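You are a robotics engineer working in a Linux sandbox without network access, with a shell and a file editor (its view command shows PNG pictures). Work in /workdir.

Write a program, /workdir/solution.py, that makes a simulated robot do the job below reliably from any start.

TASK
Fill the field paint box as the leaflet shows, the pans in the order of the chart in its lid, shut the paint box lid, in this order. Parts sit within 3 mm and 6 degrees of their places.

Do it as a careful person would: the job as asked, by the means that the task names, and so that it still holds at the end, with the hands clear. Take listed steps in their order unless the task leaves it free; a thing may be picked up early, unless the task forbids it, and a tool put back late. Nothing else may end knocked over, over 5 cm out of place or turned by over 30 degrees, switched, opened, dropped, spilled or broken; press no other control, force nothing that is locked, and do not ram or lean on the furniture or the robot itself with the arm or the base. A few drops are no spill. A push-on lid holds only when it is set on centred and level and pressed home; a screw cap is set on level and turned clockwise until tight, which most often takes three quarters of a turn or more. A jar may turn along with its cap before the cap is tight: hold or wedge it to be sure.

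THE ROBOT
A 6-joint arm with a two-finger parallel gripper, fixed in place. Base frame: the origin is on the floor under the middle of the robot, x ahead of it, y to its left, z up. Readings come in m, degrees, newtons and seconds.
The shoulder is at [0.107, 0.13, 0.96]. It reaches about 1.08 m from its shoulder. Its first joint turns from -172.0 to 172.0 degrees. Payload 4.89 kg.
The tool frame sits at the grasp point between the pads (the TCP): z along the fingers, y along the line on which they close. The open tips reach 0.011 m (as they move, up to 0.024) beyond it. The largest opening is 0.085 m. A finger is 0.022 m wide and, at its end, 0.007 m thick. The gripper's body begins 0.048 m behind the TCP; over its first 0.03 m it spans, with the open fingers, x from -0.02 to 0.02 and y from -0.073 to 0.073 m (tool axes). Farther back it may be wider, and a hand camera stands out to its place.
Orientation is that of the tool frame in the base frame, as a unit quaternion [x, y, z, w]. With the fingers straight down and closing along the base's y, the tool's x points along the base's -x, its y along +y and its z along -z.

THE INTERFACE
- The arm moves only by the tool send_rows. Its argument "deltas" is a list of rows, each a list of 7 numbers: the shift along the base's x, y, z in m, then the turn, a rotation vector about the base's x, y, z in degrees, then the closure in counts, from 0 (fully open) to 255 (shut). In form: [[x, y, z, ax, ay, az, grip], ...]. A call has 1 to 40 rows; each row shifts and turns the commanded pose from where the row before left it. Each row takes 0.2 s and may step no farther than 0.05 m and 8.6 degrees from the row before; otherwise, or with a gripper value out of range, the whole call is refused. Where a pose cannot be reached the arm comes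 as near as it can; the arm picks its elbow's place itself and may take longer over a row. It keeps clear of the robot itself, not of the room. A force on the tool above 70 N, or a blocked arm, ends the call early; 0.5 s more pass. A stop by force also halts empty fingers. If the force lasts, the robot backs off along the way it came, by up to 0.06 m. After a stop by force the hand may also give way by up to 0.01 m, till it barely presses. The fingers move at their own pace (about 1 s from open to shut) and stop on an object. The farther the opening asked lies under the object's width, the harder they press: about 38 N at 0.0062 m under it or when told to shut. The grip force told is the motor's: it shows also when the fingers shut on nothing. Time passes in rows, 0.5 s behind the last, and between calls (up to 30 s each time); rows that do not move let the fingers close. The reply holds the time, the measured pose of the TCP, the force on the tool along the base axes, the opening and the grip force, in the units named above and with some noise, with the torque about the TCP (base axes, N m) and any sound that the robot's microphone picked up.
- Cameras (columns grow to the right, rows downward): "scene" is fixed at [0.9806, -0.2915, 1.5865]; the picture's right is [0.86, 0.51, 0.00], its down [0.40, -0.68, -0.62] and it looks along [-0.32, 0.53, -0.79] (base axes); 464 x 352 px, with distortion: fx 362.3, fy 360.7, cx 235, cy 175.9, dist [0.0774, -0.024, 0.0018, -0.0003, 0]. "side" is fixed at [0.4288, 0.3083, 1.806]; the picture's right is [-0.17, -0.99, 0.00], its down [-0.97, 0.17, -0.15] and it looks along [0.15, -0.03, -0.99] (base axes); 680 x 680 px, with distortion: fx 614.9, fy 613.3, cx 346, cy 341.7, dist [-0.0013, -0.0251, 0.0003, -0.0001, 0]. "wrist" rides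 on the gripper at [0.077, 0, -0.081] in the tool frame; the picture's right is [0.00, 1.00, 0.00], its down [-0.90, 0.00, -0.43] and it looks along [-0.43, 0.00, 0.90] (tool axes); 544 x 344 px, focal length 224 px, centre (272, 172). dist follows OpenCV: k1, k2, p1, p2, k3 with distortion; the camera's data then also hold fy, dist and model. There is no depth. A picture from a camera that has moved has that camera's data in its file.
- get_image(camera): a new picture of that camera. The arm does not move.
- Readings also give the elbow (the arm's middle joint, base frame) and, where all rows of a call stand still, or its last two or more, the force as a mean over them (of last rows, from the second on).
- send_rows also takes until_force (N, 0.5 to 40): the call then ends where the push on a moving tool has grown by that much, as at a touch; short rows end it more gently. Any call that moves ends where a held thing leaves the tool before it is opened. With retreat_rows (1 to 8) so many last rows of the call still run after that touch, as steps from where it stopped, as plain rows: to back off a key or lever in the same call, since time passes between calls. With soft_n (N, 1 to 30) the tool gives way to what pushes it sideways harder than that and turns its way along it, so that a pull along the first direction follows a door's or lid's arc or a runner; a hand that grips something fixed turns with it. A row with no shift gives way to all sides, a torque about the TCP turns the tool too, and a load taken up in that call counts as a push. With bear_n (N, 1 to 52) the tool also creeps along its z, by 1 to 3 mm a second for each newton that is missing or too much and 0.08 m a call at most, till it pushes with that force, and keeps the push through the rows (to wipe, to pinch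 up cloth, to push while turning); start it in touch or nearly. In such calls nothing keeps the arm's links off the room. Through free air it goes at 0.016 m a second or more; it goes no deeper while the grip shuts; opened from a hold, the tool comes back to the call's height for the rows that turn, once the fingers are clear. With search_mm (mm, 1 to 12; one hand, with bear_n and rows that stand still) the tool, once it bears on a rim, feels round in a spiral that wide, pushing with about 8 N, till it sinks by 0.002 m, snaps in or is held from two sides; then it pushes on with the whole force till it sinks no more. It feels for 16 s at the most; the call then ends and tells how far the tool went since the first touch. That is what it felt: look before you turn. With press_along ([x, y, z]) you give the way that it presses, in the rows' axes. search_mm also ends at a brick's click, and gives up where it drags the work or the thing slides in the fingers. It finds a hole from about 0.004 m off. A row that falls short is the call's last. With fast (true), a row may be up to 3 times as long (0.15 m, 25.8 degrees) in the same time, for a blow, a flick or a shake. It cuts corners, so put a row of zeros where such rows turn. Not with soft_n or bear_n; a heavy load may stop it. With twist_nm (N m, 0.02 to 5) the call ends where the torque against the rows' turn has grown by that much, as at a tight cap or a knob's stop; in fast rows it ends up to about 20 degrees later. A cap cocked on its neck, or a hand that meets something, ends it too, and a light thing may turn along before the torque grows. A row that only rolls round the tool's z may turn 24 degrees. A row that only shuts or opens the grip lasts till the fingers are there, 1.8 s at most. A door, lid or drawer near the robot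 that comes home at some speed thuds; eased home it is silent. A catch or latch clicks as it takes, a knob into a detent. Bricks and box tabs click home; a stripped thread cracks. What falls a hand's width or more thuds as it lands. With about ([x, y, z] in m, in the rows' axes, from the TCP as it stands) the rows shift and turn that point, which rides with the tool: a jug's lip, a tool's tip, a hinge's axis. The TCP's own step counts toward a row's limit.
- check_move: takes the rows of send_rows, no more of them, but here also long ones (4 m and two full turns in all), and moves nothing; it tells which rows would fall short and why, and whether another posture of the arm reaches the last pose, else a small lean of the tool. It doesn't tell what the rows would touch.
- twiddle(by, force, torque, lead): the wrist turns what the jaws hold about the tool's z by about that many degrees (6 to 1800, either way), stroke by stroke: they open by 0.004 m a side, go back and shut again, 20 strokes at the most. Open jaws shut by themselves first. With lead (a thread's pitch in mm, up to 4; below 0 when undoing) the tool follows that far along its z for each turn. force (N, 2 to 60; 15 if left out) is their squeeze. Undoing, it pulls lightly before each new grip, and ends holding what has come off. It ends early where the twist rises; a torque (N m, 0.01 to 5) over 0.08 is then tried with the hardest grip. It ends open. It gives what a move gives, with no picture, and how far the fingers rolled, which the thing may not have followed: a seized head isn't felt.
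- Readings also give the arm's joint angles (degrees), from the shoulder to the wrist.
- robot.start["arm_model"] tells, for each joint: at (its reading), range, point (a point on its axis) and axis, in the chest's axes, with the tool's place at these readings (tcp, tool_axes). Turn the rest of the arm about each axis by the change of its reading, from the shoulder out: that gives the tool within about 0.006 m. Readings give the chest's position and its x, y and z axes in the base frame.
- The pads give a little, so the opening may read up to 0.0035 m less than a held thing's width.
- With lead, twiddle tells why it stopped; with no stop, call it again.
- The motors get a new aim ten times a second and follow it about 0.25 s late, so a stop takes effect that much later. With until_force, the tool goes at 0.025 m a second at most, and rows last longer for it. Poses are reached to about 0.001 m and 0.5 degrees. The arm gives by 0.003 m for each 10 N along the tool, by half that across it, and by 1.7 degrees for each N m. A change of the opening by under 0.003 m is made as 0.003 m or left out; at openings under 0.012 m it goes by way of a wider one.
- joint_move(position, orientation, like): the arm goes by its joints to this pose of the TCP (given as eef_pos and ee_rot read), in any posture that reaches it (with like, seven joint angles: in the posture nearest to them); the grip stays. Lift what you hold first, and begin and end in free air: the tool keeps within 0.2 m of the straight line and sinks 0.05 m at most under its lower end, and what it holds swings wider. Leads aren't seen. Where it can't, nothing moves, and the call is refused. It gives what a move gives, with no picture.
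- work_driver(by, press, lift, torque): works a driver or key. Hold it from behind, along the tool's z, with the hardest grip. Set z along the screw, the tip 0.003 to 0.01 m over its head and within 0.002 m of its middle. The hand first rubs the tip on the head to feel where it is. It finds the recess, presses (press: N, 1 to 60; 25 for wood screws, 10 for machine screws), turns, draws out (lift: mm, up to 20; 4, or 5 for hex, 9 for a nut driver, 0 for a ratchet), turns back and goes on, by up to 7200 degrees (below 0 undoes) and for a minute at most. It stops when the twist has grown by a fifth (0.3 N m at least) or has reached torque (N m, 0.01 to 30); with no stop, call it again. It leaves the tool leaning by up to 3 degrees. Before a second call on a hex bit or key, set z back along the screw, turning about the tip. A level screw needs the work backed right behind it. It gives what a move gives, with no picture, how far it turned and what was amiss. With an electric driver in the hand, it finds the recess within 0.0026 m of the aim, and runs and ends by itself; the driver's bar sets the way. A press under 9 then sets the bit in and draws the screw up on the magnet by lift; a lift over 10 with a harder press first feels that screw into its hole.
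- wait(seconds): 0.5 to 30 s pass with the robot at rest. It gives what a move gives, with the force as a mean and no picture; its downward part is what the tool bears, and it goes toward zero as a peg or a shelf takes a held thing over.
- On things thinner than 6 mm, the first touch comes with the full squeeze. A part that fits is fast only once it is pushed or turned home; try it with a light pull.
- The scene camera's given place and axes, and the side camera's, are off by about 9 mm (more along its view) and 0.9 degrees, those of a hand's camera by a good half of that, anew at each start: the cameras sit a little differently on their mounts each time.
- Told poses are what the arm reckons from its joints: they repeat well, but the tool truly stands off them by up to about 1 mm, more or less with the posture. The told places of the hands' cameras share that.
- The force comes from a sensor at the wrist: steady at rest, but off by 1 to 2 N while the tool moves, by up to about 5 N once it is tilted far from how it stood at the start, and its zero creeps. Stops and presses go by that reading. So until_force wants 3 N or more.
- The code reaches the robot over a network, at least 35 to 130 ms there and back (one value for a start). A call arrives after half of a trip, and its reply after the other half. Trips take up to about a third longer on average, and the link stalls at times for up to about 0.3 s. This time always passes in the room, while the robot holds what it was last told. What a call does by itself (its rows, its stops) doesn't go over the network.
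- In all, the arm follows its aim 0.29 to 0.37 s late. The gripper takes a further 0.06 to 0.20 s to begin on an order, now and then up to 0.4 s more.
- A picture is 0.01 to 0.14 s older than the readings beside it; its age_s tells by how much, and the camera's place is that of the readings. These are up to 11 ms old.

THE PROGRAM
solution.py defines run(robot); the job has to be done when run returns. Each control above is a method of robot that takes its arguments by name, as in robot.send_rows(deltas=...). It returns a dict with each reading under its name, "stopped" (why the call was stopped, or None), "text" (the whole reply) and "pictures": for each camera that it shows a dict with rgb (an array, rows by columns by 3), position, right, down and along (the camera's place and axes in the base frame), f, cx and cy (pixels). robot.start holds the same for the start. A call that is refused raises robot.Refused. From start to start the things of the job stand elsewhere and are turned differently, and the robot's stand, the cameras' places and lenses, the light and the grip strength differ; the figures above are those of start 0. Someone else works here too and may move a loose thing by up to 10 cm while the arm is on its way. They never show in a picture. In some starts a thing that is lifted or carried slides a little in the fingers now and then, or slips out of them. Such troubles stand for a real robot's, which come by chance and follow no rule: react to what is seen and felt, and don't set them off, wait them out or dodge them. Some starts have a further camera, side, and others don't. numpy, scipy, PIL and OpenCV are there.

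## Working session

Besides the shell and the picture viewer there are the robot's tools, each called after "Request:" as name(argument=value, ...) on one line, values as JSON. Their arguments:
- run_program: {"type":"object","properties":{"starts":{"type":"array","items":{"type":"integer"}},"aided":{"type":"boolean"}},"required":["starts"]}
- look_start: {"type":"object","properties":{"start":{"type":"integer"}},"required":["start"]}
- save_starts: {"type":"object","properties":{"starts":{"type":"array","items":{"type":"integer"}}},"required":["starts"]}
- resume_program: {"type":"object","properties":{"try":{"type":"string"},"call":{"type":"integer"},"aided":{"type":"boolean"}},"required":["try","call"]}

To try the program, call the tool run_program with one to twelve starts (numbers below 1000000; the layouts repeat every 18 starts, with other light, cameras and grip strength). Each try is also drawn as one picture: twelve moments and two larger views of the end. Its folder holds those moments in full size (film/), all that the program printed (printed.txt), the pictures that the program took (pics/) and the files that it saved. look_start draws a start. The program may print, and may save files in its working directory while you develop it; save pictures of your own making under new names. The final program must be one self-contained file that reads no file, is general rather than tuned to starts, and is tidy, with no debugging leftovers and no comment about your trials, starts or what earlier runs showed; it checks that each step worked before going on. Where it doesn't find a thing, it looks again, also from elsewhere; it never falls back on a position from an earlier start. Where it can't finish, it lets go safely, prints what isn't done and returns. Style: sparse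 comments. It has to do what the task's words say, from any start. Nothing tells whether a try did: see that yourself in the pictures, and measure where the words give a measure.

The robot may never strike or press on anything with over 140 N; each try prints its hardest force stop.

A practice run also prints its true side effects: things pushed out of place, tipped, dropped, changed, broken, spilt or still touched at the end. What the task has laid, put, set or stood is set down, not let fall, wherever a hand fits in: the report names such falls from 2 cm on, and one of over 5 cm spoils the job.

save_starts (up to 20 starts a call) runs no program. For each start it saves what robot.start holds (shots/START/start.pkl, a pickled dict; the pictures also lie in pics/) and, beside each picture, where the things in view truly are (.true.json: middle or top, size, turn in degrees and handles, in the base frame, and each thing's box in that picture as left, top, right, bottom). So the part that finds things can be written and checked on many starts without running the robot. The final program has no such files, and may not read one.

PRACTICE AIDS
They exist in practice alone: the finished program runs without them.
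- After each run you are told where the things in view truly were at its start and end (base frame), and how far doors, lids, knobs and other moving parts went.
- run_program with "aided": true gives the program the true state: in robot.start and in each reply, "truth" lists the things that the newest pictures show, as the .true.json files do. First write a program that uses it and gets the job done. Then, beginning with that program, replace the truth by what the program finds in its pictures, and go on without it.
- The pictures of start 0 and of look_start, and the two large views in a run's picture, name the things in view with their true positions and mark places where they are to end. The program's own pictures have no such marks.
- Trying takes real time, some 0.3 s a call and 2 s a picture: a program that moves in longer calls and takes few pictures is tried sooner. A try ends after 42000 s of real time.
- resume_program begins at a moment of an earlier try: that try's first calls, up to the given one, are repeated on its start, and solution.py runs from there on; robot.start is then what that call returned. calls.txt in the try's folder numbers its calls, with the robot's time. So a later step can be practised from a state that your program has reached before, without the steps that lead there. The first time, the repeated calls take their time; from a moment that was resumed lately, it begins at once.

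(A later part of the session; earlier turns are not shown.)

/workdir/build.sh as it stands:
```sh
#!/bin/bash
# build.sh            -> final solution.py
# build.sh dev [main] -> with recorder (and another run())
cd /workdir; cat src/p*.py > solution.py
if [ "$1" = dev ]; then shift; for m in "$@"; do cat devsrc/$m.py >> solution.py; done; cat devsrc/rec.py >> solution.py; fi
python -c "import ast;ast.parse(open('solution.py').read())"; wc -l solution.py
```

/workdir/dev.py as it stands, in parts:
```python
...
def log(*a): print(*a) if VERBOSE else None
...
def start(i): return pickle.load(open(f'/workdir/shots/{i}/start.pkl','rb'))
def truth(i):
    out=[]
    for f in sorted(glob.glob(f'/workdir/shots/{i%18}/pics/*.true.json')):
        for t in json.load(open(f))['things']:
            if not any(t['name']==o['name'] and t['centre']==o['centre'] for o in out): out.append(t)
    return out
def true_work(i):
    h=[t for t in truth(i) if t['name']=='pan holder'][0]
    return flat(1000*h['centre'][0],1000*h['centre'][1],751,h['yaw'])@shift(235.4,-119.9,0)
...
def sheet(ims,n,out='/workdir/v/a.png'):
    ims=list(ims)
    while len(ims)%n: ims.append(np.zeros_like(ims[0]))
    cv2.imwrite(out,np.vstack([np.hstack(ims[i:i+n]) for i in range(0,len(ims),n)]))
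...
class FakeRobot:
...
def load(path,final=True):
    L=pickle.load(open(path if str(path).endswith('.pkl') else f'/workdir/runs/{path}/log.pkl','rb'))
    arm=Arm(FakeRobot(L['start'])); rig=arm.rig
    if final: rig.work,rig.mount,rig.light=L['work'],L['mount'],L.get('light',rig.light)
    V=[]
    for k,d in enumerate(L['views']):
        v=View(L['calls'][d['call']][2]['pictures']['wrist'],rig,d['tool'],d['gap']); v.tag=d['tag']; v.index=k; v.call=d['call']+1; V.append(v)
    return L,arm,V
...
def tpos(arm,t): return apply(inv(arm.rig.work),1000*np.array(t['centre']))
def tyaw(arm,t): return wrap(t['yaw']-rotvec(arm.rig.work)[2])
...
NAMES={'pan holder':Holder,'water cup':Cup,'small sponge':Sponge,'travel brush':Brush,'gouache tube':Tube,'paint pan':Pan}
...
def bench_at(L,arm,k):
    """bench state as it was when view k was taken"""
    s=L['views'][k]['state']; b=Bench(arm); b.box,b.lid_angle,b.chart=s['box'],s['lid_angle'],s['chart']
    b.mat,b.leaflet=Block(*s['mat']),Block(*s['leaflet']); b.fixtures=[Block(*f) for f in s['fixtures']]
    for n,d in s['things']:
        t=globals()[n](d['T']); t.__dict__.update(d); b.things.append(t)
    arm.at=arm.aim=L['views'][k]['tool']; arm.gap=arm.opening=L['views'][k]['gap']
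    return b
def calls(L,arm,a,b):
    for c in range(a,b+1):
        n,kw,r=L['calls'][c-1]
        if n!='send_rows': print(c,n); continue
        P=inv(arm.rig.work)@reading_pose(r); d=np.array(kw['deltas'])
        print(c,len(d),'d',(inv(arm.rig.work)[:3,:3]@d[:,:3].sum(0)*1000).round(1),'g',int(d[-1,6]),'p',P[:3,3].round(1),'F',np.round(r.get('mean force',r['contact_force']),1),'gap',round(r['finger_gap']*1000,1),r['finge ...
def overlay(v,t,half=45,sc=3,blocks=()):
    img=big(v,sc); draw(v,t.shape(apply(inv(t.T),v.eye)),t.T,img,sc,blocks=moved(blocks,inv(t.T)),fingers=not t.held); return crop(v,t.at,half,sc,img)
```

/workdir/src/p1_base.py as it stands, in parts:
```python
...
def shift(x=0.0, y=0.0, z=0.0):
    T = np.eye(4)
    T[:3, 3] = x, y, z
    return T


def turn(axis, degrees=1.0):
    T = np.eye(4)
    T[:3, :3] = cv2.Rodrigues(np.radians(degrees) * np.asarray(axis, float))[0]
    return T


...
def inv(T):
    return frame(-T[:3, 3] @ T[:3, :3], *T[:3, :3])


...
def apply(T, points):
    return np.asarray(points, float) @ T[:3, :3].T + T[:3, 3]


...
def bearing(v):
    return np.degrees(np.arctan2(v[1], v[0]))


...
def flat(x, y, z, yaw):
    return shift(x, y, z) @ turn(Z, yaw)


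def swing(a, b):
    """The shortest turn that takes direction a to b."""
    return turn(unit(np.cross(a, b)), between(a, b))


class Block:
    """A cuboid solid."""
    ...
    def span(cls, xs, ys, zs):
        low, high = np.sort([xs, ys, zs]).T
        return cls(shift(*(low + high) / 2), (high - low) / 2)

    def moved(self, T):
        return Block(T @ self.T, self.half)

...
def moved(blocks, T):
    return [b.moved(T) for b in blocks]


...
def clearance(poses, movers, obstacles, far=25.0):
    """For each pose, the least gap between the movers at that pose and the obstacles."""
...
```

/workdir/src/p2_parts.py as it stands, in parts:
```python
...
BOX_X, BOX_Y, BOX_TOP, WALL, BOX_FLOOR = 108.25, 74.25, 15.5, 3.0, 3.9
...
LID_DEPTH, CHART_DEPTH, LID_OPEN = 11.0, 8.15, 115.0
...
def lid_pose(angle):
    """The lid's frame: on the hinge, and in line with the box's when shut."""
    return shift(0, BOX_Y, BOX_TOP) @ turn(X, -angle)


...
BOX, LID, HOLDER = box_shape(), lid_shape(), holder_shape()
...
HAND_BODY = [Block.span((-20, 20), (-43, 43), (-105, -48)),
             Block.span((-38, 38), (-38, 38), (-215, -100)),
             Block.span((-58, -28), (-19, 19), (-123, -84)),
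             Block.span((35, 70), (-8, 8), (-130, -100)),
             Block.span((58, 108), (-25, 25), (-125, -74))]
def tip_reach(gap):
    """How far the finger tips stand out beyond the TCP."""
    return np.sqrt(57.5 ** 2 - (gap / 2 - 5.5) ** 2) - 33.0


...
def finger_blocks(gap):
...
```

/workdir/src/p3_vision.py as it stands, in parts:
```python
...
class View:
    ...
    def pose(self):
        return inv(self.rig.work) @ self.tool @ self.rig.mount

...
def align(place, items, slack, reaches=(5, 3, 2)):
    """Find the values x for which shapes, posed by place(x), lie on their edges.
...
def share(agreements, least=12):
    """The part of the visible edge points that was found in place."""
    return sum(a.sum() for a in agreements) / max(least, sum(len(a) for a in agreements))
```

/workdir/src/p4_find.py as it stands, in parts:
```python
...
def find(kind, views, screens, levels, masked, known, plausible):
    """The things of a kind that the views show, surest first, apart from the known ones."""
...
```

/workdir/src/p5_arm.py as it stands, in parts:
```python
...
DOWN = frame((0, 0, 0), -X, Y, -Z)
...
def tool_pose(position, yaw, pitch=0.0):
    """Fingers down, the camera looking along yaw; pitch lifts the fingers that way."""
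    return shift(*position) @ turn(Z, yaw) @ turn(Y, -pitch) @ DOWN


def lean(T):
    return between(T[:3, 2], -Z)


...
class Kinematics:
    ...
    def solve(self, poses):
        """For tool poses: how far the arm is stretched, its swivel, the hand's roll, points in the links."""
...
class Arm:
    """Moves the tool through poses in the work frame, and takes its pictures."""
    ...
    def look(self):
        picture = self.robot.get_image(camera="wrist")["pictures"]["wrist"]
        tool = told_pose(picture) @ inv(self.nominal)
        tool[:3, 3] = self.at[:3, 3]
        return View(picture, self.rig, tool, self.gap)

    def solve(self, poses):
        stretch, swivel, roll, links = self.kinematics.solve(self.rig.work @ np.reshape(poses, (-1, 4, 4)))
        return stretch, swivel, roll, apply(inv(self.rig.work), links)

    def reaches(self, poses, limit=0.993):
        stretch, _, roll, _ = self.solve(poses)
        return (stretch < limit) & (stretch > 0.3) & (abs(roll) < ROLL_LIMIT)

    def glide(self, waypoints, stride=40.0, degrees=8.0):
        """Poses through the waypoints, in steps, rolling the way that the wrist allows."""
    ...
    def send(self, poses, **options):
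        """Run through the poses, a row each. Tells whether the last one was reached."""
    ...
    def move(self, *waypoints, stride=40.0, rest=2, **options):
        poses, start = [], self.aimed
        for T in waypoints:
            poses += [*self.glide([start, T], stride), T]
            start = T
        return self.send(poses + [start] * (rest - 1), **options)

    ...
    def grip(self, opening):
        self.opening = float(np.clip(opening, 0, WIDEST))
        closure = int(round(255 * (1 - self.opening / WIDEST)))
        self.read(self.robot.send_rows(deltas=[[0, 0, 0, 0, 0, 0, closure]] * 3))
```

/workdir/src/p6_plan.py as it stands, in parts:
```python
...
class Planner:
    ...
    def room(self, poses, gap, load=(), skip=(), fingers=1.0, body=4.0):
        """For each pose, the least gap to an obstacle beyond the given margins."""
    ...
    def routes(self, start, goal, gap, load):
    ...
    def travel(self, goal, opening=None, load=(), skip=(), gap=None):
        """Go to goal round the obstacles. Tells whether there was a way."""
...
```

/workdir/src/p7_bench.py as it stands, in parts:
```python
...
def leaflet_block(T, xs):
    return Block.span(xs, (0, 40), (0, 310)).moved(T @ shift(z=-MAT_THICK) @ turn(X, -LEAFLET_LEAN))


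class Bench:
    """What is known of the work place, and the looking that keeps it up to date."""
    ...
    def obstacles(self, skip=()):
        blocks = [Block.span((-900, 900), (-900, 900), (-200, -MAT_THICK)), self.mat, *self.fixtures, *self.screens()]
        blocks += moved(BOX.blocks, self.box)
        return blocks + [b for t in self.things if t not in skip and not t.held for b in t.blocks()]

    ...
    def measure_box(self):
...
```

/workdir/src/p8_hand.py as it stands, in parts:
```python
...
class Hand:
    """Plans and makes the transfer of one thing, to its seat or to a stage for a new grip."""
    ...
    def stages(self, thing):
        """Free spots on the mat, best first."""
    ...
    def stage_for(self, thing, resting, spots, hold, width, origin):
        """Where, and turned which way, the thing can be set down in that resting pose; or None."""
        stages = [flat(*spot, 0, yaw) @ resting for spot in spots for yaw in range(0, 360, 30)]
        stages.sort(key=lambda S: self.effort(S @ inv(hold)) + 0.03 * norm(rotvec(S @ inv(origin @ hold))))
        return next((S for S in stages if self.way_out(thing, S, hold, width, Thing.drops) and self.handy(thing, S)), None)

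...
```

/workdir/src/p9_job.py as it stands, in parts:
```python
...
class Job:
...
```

```bash
cd /workdir && cat > t1.py <<'E'
from dev import *
L,arm,V=load('011_start3'); b=bench_at(L,arm,39); h=Hand(b)
t=[t for t in b.things if t.held][0]; hold=inv(arm.pose)@t.T
print(arm.pose.round(2),arm.solve(arm.pose)[:3],b.leaflet.T[:3,3],b.leaflet.half)
load_=moved(t.solids,hold); print(b.plan.room(arm.pose,20,load_,(),0,0))
h.hold,h.width=hold,20
st=h.stage_for(t,shift(z=6),h.stages(t),hold,20,arm.pose); goal=shift(z=22)@st@inv(hold); print(goal.round(2),arm.solve(goal)[:3])
margin=min(7.0,b.plan.room([arm.pose,goal],20,load_,(),0,0).min()-.5)
for c,way in sorted(b.plan.routes(arm.pose,goal,20,load_),key=lambda r:r[0])[:14]:
    way=[arm.pose,*map(b.plan.within_reach,way[1:-1]),goal]; P=arm.glide(way,8,4); r=b.plan.room(P,20,load_,(),margin,margin); s=arm.solve(P); i=r.argmin()
    obs=b.obstacles(); F=finger_blocks(20)+HAND_BODY+load_
    w=min((clearance(P[i:i+1],[f],[o])[0],a,j) for a,f in enumerate(F) for j,o in enumerate(obs))
    print(round(c),[tuple(map(int,w[:2,3])) for w in way[2:-2]],r[i].round(1),P[i,:3,3].round(),s[0].max().round(3),abs(s[2]).max().round(),round(w[0],1),w[1],obs[w[2]].T[:3,3].round())
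E
python t1.py
```

```text
[[  -0.54    0.78    0.32 -106.94]
 [   0.67    0.63   -0.39  180.48]
 [  -0.5     0.     -0.87   57.48]
 [   0.      0.      0.      1.  ]] (array([0.99]), array([34.72]), array([134.84])) [135.7  434.62 111.56] [221.8  20.  155. ]
[1.46]
[[ -0.43   0.87   0.25 197.44]
 [  0.76   0.5   -0.42  55.24]
 [ -0.49   0.01  -0.87  77.88]
 [  0.     0.     0.     1.  ]] (array([0.94]), array([12.3]), array([120.68]))
621 [] -33.2 [ 26. 120.  86.] 0.989 135.0 -32.3 8 [  0. 142. 146.]
749 [] -27.0 [-49. 148.  94.] 0.99 135.0 -26.0 3 [  0. 115.  79.]
775 [(225, -30)] -36.3 [109.  40.  86.] 0.989 135.0 -35.3 12 [  0. 115.  79.]
784 [(0, -60)] -31.9 [-74.  99.  86.] 0.989 135.0 -30.9 8 [  0. 142. 146.]
788 [(169, 108)] -33.1 [116. 120.  86.] 0.989 135.0 -32.1 8 [  0. 142. 146.]
795 [(225, -30)] -36.5 [103.  44.  86.] 0.989 135.0 -35.5 12 [  0. 115.  79.]
804 [(0, -60)] -32.2 [-74.  99.  86.] 0.989 135.0 -31.2 8 [  0. 142. 146.]
808 [(174, 117)] -33.2 [127. 126.  86.] 0.989 135.0 -32.2 8 [  0. 142. 146.]
815 [(225, -30)] -35.5 [109.  40.  86.] 0.989 135.0 -34.6 12 [  0. 115.  79.]
824 [(0, -60)] -31.7 [-74.  99.  86.] 0.989 135.0 -30.7 8 [  0. 142. 146.]
828 [(169, 108)] -32.3 [116. 120.  86.] 0.989 135.0 -31.4 8 [  0. 142. 146.]
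855 [(225, -30), (225, -30)] -36.5 [103.  44.  86.] 0.989 135.0 -35.5 12 [  0. 115.  79.]
864 [(0, -60), (0, -60)] -32.2 [-74.  99.  86.] 0.989 135.0 -31.2 8 [  0. 142. 146.]
867 [(-224, 165)] -33.2 [-40. 117.  86.] 0.989 144.0 -32.2 8 [  0. 142. 146.]
```

```bash
cd /workdir && cat >> dev.py <<'E'
def truth_bench(i):
    """bench from the saved truth; tilted things are taken as level"""
    arm=Arm(FakeRobot(start(i))); arm.rig.work=true_work(i); b=Bench(arm); b.mat=Block.span((-340,340),(-141,200),(-11,0)); b.leaflet=leaflet_block(shift(y=280),(-250,250))
    for u in truth(i):
        k=NAMES[u['name']]; p=tpos(arm,u); t=k(flat(*p-(9*Z if k is Holder else 0),tyaw(arm,u))); t.u=u; t.fit=1; b.things.append(t)
        if k is Pan: t.colour=len([x for x in b.things if type(x) is Pan])-1; t.colour%=12
    return arm,b
E
cat > t1.py <<'E'
from dev import *
for i in range(18):
    arm,b=truth_bench(i); sh=apply(inv(arm.rig.work),arm.kinematics.shoulder)
    out=[]
    for t in b.things:
        if type(t) is Holder: continue
        p=t.at
        P=np.array([swing(-Z,turn(Z,az)[:3,:3]@np.array([np.sin(np.radians(l)),0,-np.cos(np.radians(l))]))@turn(Z,yaw)@DOWN for l in (0,10,20,30,40,50,60) for az in (range(0,360,15) if l else [0]) for yaw in range(0,360,15)])
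        P[:,:3,3]=p-P[:,:3,2]*22+Z*4
        P=P[abs(P[:,2,1])<0.1]; P=P[arm.reaches(P)]
        ok=b.plan.room(P,34,skip=b.things,fingers=-3)>0 if len(P) else np.zeros(0,bool)
        if ok.sum()<25: out.append((t.name[-4:],tuple(map(int,p)),int(ok.sum()),sorted({(int(round(lean(T))),int(round(bearing(T[:3,2])))) for T in P[ok]})[:7]))
    print(i,sh[:2].round(),out)
E
python t1.py
```

```text
0 [-263. -585.] []
1 [-263. -684.] [(' pan', (14, 206, 3), 17, [(10, 15), (10, 30), (20, 0), (20, 15), (30, 0)]), (' pan', (221, 197, 6), 19, [(30, 60), (30, 75), (30, 90), (30, 105), (40, 60), (40, 75), (40, 90)]), (' pan', (65, 234, -5), 5, [(20, 30)])]
2 [ -63. -584.] []
3 [-213. -635.] [('tube', (256, 211, -4), 10, [(20, 75), (20, 90), (20, 105), (30, 90), (40, 90)])]
4 [ -48. -635.] []
5 [ -64. -634.] [(' pan', (31, 158, 6), 3, [(30, -60), (30, -45), (40, -30)])]
6 [-214. -635.] [(' pan', (-2, 159, 6), 2, [(30, -45), (40, -30)]), (' pan', (67, 163, 6), 2, [(30, -45), (40, -30)])]
7 [-263. -635.] []
8 [ -63. -685.] []
9 [-213. -584.] []
10 [ -64. -635.] []
11 [ 245. -567.] [(' pan', (-25, 170, 6), 14, [(20, -120), (20, -105), (20, -90), (20, -75), (20, -60), (30, -150), (30, -135)])]
12 [-113. -635.] [(' pan', (36, 182, 6), 18, [(20, -150), (20, -135), (20, -60), (20, -45), (20, -30), (30, -45), (30, -30)])]
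13 [-213. -584.] []
14 [-214. -635.] [(' pan', (361, 190, -5), 8, [(30, 15), (30, 30), (40, 30), (40, 105), (50, 30)]), (' pan', (96, 181, 6), 10, [(20, -45), (20, -30), (30, -30), (40, -30), (40, 165)])]
15 [ -63. -535.] []
16 [-113. -635.] [(' pan', (119, 143, 6), 12, [(30, -165), (30, 165), (30, 180), (40, -45), (40, 150), (40, 165), (40, 180)]), (' pan', (-124, 155, 6), 23, [(20, -90), (20, -45), (20, 0), (30, -45), (30, -30), (30, -15), (30, 0)])]
17 [-113. -684.] [(' pan', (105, 193, 6), 22, [(10, -30), (20, -15), (30, -15), (30, 165), (40, 150), (40, 165), (50, 150)])]
```

```bash
cd /workdir
cat > devsrc/lid1.py <<'E'


def run(robot):
    job = Job(robot)
    arm, bench = job.arm, job.bench
    bench.measure_box()
    gap = 40.0

    def pose(a):
        L = lid_pose(a)
        tip, top = apply(L, [(0, -132, LID_DEPTH), (0, -2 * BOX_Y, LID_DEPTH)])
        return tool_pose((0, max(tip[1], top[1]) - gap / 2, tip[2] + tip_reach(gap)), 0)
    T = shift(y=8) @ pose(bench.lid_angle)
    print(bench.plan.travel(shift(z=35) @ T, gap), arm.reaches(T))
    arm.move(T, stride=5, until_force=5, rest=4)
    for a in (113, 108, 100, 92, 85, 75, 65, 55, 45):
        ok = arm.move(pose(a), stride=2.5, until_force=12, rest=5)
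        f = inv(arm.rig.work)[:3, :3] @ arm.force
        arm.move(shift(y=4, z=2) @ arm.aimed, stride=2.5, rest=5)
        v = arm.look()
        fits = [(share(align(lambda x: [inv(v.pose) @ lid_pose(g + x[0])], [(v, LID)], [2])[1], 30), g) for g in range(0, 120, 3)]
        print(a, ok, f, inv(arm.rig.work)[:3, :3] @ arm.force, max(fits), arm.text[arm.text.find("sound"):][:60] if "sound" in arm.text else "")
    arm.move(shift(y=10, z=60) @ arm.aimed, stride=10)
E
./build.sh dev lid1
```

```text
1929 solution.py
```

Request:
run_program(starts=[0])

```text
start 0: the program ran to its end; ended at 90 s after 46 calls; force stops 0; side effects: none; picture: runs/012_start0/film.png
truly, at the start (base frame, m): pan holder middle [0.578, 0.479, 0.768], turned -45.0 degrees; paint pan middle [0.435, 0.383, 0.757], turned 130.0 degrees; paint pan middle [0.726, -0.029, 0.757], turned -24.0 degrees; paint pan middle [0.486, 0.233, 0.757], turned -62.0 degrees; paint pan middle [0.574, 0.16, 0.757], turned -75.0 degrees; paint pan middle [0.799, -0.086, 0.757], turned 61.0 degrees; paint pan middle [0.356, 0.385, 0.757], turned -9.0 degrees; paint pan middle [0.989, 0.202, 0.746], turned -135.0 degrees; paint pan middle [0.427, 0.297, 0.757], turned 72.0 degrees; paint pan middle [0.945, 0.269, 0.746], turned -46.0 degrees; paint pan middle [0.712, 0.416, 0.757], turned -56.0 degrees; paint pan middle [0.485, 0.619, 0.746], turned 37.0 degrees; paint pan middle [0.803, -0.018, 0.757], turned -157.0 degrees; travel brush middle [0.931, 0.168, 0.762], turned -45.0 degrees; gouache tube middle [0.863, 0.123, 0.757], turned -96.0 degrees; small sponge middle [1.002, 0.061, 0.755], turned 62.0 degrees
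truly, at the end (base frame, m): pan holder middle [0.578, 0.479, 0.768], turned -45.0 degrees; paint pan middle [0.435, 0.383, 0.757], turned 130.0 degrees; paint pan middle [0.726, -0.029, 0.757], turned -24.0 degrees; paint pan middle [0.486, 0.233, 0.757], turned -62.0 degrees; paint pan middle [0.574, 0.16, 0.757], turned -75.0 degrees; paint pan middle [0.799, -0.086, 0.757], turned 61.0 degrees; paint pan middle [0.356, 0.385, 0.757], turned -9.0 degrees; paint pan middle [0.989, 0.202, 0.746], turned -135.0 degrees; paint pan middle [0.427, 0.297, 0.757], turned 72.0 degrees; paint pan middle [0.945, 0.269, 0.746], turned -46.0 degrees; paint pan middle [0.712, 0.416, 0.757], turned -56.0 degrees; paint pan middle [0.485, 0.619, 0.746], turned 37.0 degrees; paint pan middle [0.803, -0.018, 0.757], turned -157.0 degrees; travel brush middle [0.931, 0.168, 0.762], turned -45.0 degrees; gouache tube middle [0.863, 0.123, 0.757], turned -96.0 degrees; small sponge middle [1.002, 0.06, 0.755], turned 63.0 degrees
True [ True]
113 True [0.84 0.63 0.09] [-0.11  0.1   0.1 ] (np.float32(0.9755397), 114) 
108 True [0.46 0.31 0.54] [-0.3  -0.4  -0.19] (np.float32(0.95109946), 108) 
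100 True [0.21 0.02 0.32] [ 0.04 -0.06 -0.17] (np.float32(0.91271347), 99) 
92 True [-0.21  0.19  0.03] [-0.03 -0.03  0.19] (np.float32(0.849717), 93) 
85 True [-0.35  0.03  0.16] [-0.16 -0.42  0.11] (np.float32(0.19131902), 90) 
75 True [ 0.42 -0.44  0.36] [-0.39 -0.5   0.2 ] (np.float32(0.051727887), 84) 
65 True [-0.2   0.3  -0.04] [-0.06  0.01  0.16] (np.float32(0.034934767), 105) 
55 True [-0.22  0.26  0.42] [ 0.35 -0.29  0.03] (np.float32(0.09221933), 108) 
45 True [-0.02 -0.45  0.57] [ 0.12  0.08 -0.15] (np.float32(0.0680096), 93) 
cpu 6 calls 46 views 17
```

```bash
cd /workdir && cat > t1.py <<'E'
from dev import *
L,arm,V=load('012_start0')
ims=[cv2.resize(v.rgb[:,:,::-1],(326,206)) for v in V[10:17]]
f=sorted(glob.glob('runs/012_start0/film/*.png'))[-1]; print(f); ims.append(cv2.resize(cv2.imread(f),(326,206)))
sheet(ims,4)
for i,(n,kw,r) in enumerate(L['calls']):
    extra=set(r)-set(L['calls'][0][2])-{'taken'}
    if extra: print(i+1,{k:r[k] for k in extra})
E
python t1.py
```

```text
runs/012_start0/film/11_90s.png
```

View /workdir/v/a.png

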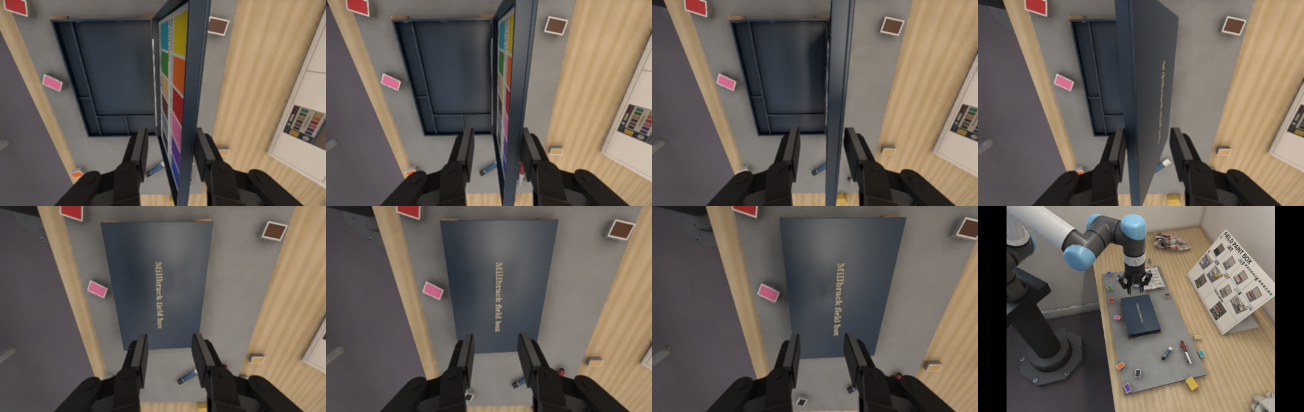

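```bash
cd /workdir && cat > devsrc/lid1.py <<'E'


def run(robot):
    job = Job(robot)
    arm, bench = job.arm, job.bench
    bench.measure_box()
    gap = 34.0

    def pose(a):
        pitch = np.clip(80 - a, 0, 40)
        return shift(*apply(lid_pose(a), (0, 19 - 2 * BOX_Y, LID_DEPTH / 2))) @ turn(X, pitch) @ tool_pose((0, 0, 0), 0) @ shift(z=-tip_reach(gap))

    def angle():
        v = arm.look()
        fits = []
        for g in range(90, 120, 3):
            x, f = align(lambda x: [inv(v.pose) @ lid_pose(g + x[0])], [(v, LID)], [2])
            fits.append((round(float(share(f, 30)), 2), round(g + x[0], 1)))
        return max(fits)
    T = pose(bench.lid_angle)
    print(bench.plan.travel(shift(z=40) @ T, gap), arm.reaches(T))
    arm.move(T, stride=5, until_force=5, rest=4)
    arm.move(*[pose(a) for a in (110, 105, 100, 95, 91)], stride=5, until_force=8, rest=4)
    print(angle())
    arm.move(pose(99), stride=5, until_force=8, rest=10)
    print(angle())
    poses = [pose(a) for a in np.linspace(99, 5.7, 40)]
    print(arm.send(poses, until_force=8), arm.force, arm.solve(poses[-1])[:3])
    arm.look()
    arm.move(shift(y=-16) @ poses[-1], stride=2, until_force=8)
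    arm.look()
    arm.move(shift(y=-26, z=40) @ poses[-1])
    arm.grip(0)
    top = tool_pose((0, -62, BOX_TOP + LID_DEPTH + tip_reach(0)), 0)
    arm.move(shift(z=30) @ top, shift(z=6) @ top, rest=4)
    for z in (2, 0, -1, -2, -4, -6, -9, -12):
        arm.move(shift(z=z) @ top, stride=1, rest=5, until_force=40)
        print(z, (arm.pose - top)[:3, 3], arm.force, arm.stopped, [l for l in arm.text.split("\n") if ":" not in l or "sound" in l or "hear" in l])
    arm.move(shift(z=80) @ top)
    arm.look()
E
./build.sh dev lid1
```

```text
1946 solution.py
```

Request:
run_program(starts=[15])

```text
start 15: the program ran to its end; ended at 88 s after 39 calls; force stops 1, the hardest at 74 N; side effects: none; picture: runs/013_start15/film.png
truly, at the start (base frame, m): pan holder middle [0.401, 0.585, 0.768], turned -45.0 degrees; paint pan middle [0.286, 0.462, 0.757], turned 102.0 degrees; paint pan middle [0.547, 0.058, 0.753], turned 135.0 degrees; paint pan middle [0.375, 0.286, 0.757], turned 141.0 degrees; paint pan middle [0.671, 0.295, 0.757], turned -19.0 degrees; paint pan middle [0.704, 0.017, 0.746], turned -176.0 degrees; paint pan middle [0.174, 0.501, 0.757], turned -128.0 degrees; paint pan middle [0.708, 0.264, 0.757], turned -48.0 degrees; paint pan middle [0.252, 0.429, 0.757], turned -45.0 degrees; paint pan middle [0.697, 0.454, 0.746], turned -159.0 degrees; paint pan middle [0.547, 0.571, 0.751], turned 27.0 degrees; paint pan middle [0.224, 0.555, 0.757], turned 28.0 degrees; paint pan middle [0.611, 0.021, 0.757], turned 97.0 degrees; travel brush middle [0.754, 0.274, 0.762], turned -45.0 degrees; gouache tube middle [0.658, 0.249, 0.757], turned -45.0 degrees; small sponge middle [0.708, 0.144, 0.759], turned 69.0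 degrees
truly, at the end (base frame, m): pan holder middle [0.401, 0.585, 0.768], turned -45.0 degrees; paint pan middle [0.286, 0.462, 0.757], turned 102.0 degrees; paint pan middle [0.547, 0.058, 0.753], turned 135.0 degrees; paint pan middle [0.375, 0.286, 0.757], turned 141.0 degrees; paint pan middle [0.671, 0.295, 0.757], turned -19.0 degrees; paint pan middle [0.704, 0.017, 0.746], turned -176.0 degrees; paint pan middle [0.174, 0.501, 0.757], turned -128.0 degrees; paint pan middle [0.708, 0.264, 0.757], turned -48.0 degrees; paint pan middle [0.253, 0.429, 0.757], turned -45.0 degrees; paint pan middle [0.697, 0.454, 0.746], turned -159.0 degrees; paint pan middle [0.547, 0.571, 0.751], turned 27.0 degrees; paint pan middle [0.224, 0.555, 0.757], turned 28.0 degrees; paint pan middle [0.611, 0.021, 0.757], turned 97.0 degrees; travel brush middle [0.755, 0.274, 0.762], turned -45.0 degrees; gouache tube middle [0.659, 0.249, 0.757], turned -45.0 degrees; small sponge middle [0.708, 0.144, 0.759], turned 69.0 degrees
True [ True]
(0.21, np.float64(103.7))
(0.9, np.float64(102.8))
True [-1.1  1.8  0.8] (array([0.25]), array([8.5]), array([60.5]))
2 [-0.88  0.72  3.49] [-0.82 -0.69  6.13] None []
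0 [-0.81  0.22  1.09] [-0.91 -0.65  6.21] None ['heard: click']
-1 [-0.81  0.22  0.89] [-0.84 -0.62  5.7 ] None []
-2 [-0.74  0.29  0.79] [-3.54 -1.81  9.95] None []
-4 [-0.81  0.22  0.69] [-2.63 -1.04 14.67] None []
-6 [-0.39  0.65  0.49] [-10.43  -1.34  33.85] None []
-9 [-0.24  0.37  0.39] [-13.22   1.03  54.67] None []
-12 [-0.17  0.44  0.69] [-3.6 -1.3  7.7] stopped in row 7: the force on the tool passed its limit at 74 N (the readings are from after the stop); the commanded pose is now the measured one []
cpu 9 calls 39 views 13
```

```bash
cd /workdir
cat > t1.py <<'E'
from dev import *
L,arm,V=load('013_start15')
ims=[cv2.resize(v.rgb[:,:,::-1],(408,258)) for v in V[10:13]]
for f in sorted(glob.glob('runs/013_start15/film/*.png'))[6:9]: ims.append(cv2.resize(cv2.imread(f),(408,258)))
sheet(ims,3)
for i,(n,kw,r) in enumerate(L['calls']):
    extra=set(r)-set(L['calls'][0][2])-{'taken'}
    if extra: print(i+1,{k:r[k] for k in extra})
calls(L,arm,22,32)
E
python t1.py
```

```text
31 {'heard': 'click'}
37 {'stopped in row 7': 'the force on the tool passed its limit at 74 N (the readings are from after the stop); the commanded pose is now the measured one', 'stops so far': '1, the hardest at 74 N'}
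38 {'stops so far': '1, the hardest at 74 N'}
22 get_image
23 40 d [   0.  -169.  -114.2] g 153 p [ -0.9 -68.7  51.6] F [-1.1  1.8  0.8] gap 33.9 0.4  
24 get_image
25 10 d [  0. -16.   0.] g 153 p [ -0.9 -84.3  51.6] F [-0.9  1.8  1.5] gap 33.9 0.0  
26 get_image
27 4 d [  0. -10.  40.] g 153 p [ -0.8 -94.2  91.2] F [-1.1  2.   1. ] gap 33.9 0.0  
28 3 d [0. 0. 0.] g 255 p [ -0.8 -94.2  91.2] F [-1.2  2.1  1.1] gap 0.0 18.7  
29 12 d [  0.1  32.9 -34.9] g 255 p [ -0.7 -61.1  57.2] F [ 0.2 -0.3  1.4] gap 0.0 18.9  
30 10 d [ 0.1 -0.1 -4.1] g 255 p [ -0.9 -61.3  54.2] F [-0.8 -0.7  6.1] gap 0.0 13.4  
31 7 d [ 0.  0. -2.] g 255 p [ -0.8 -61.8  51.8] F [-0.9 -0.6  6.2] gap 0.0 13.0  
32 6 d [ 0.  0. -1.] g 255 p [ -0.8 -61.8  51.6] F [-0.8 -0.6  5.7] gap 0.0 12.4  
```

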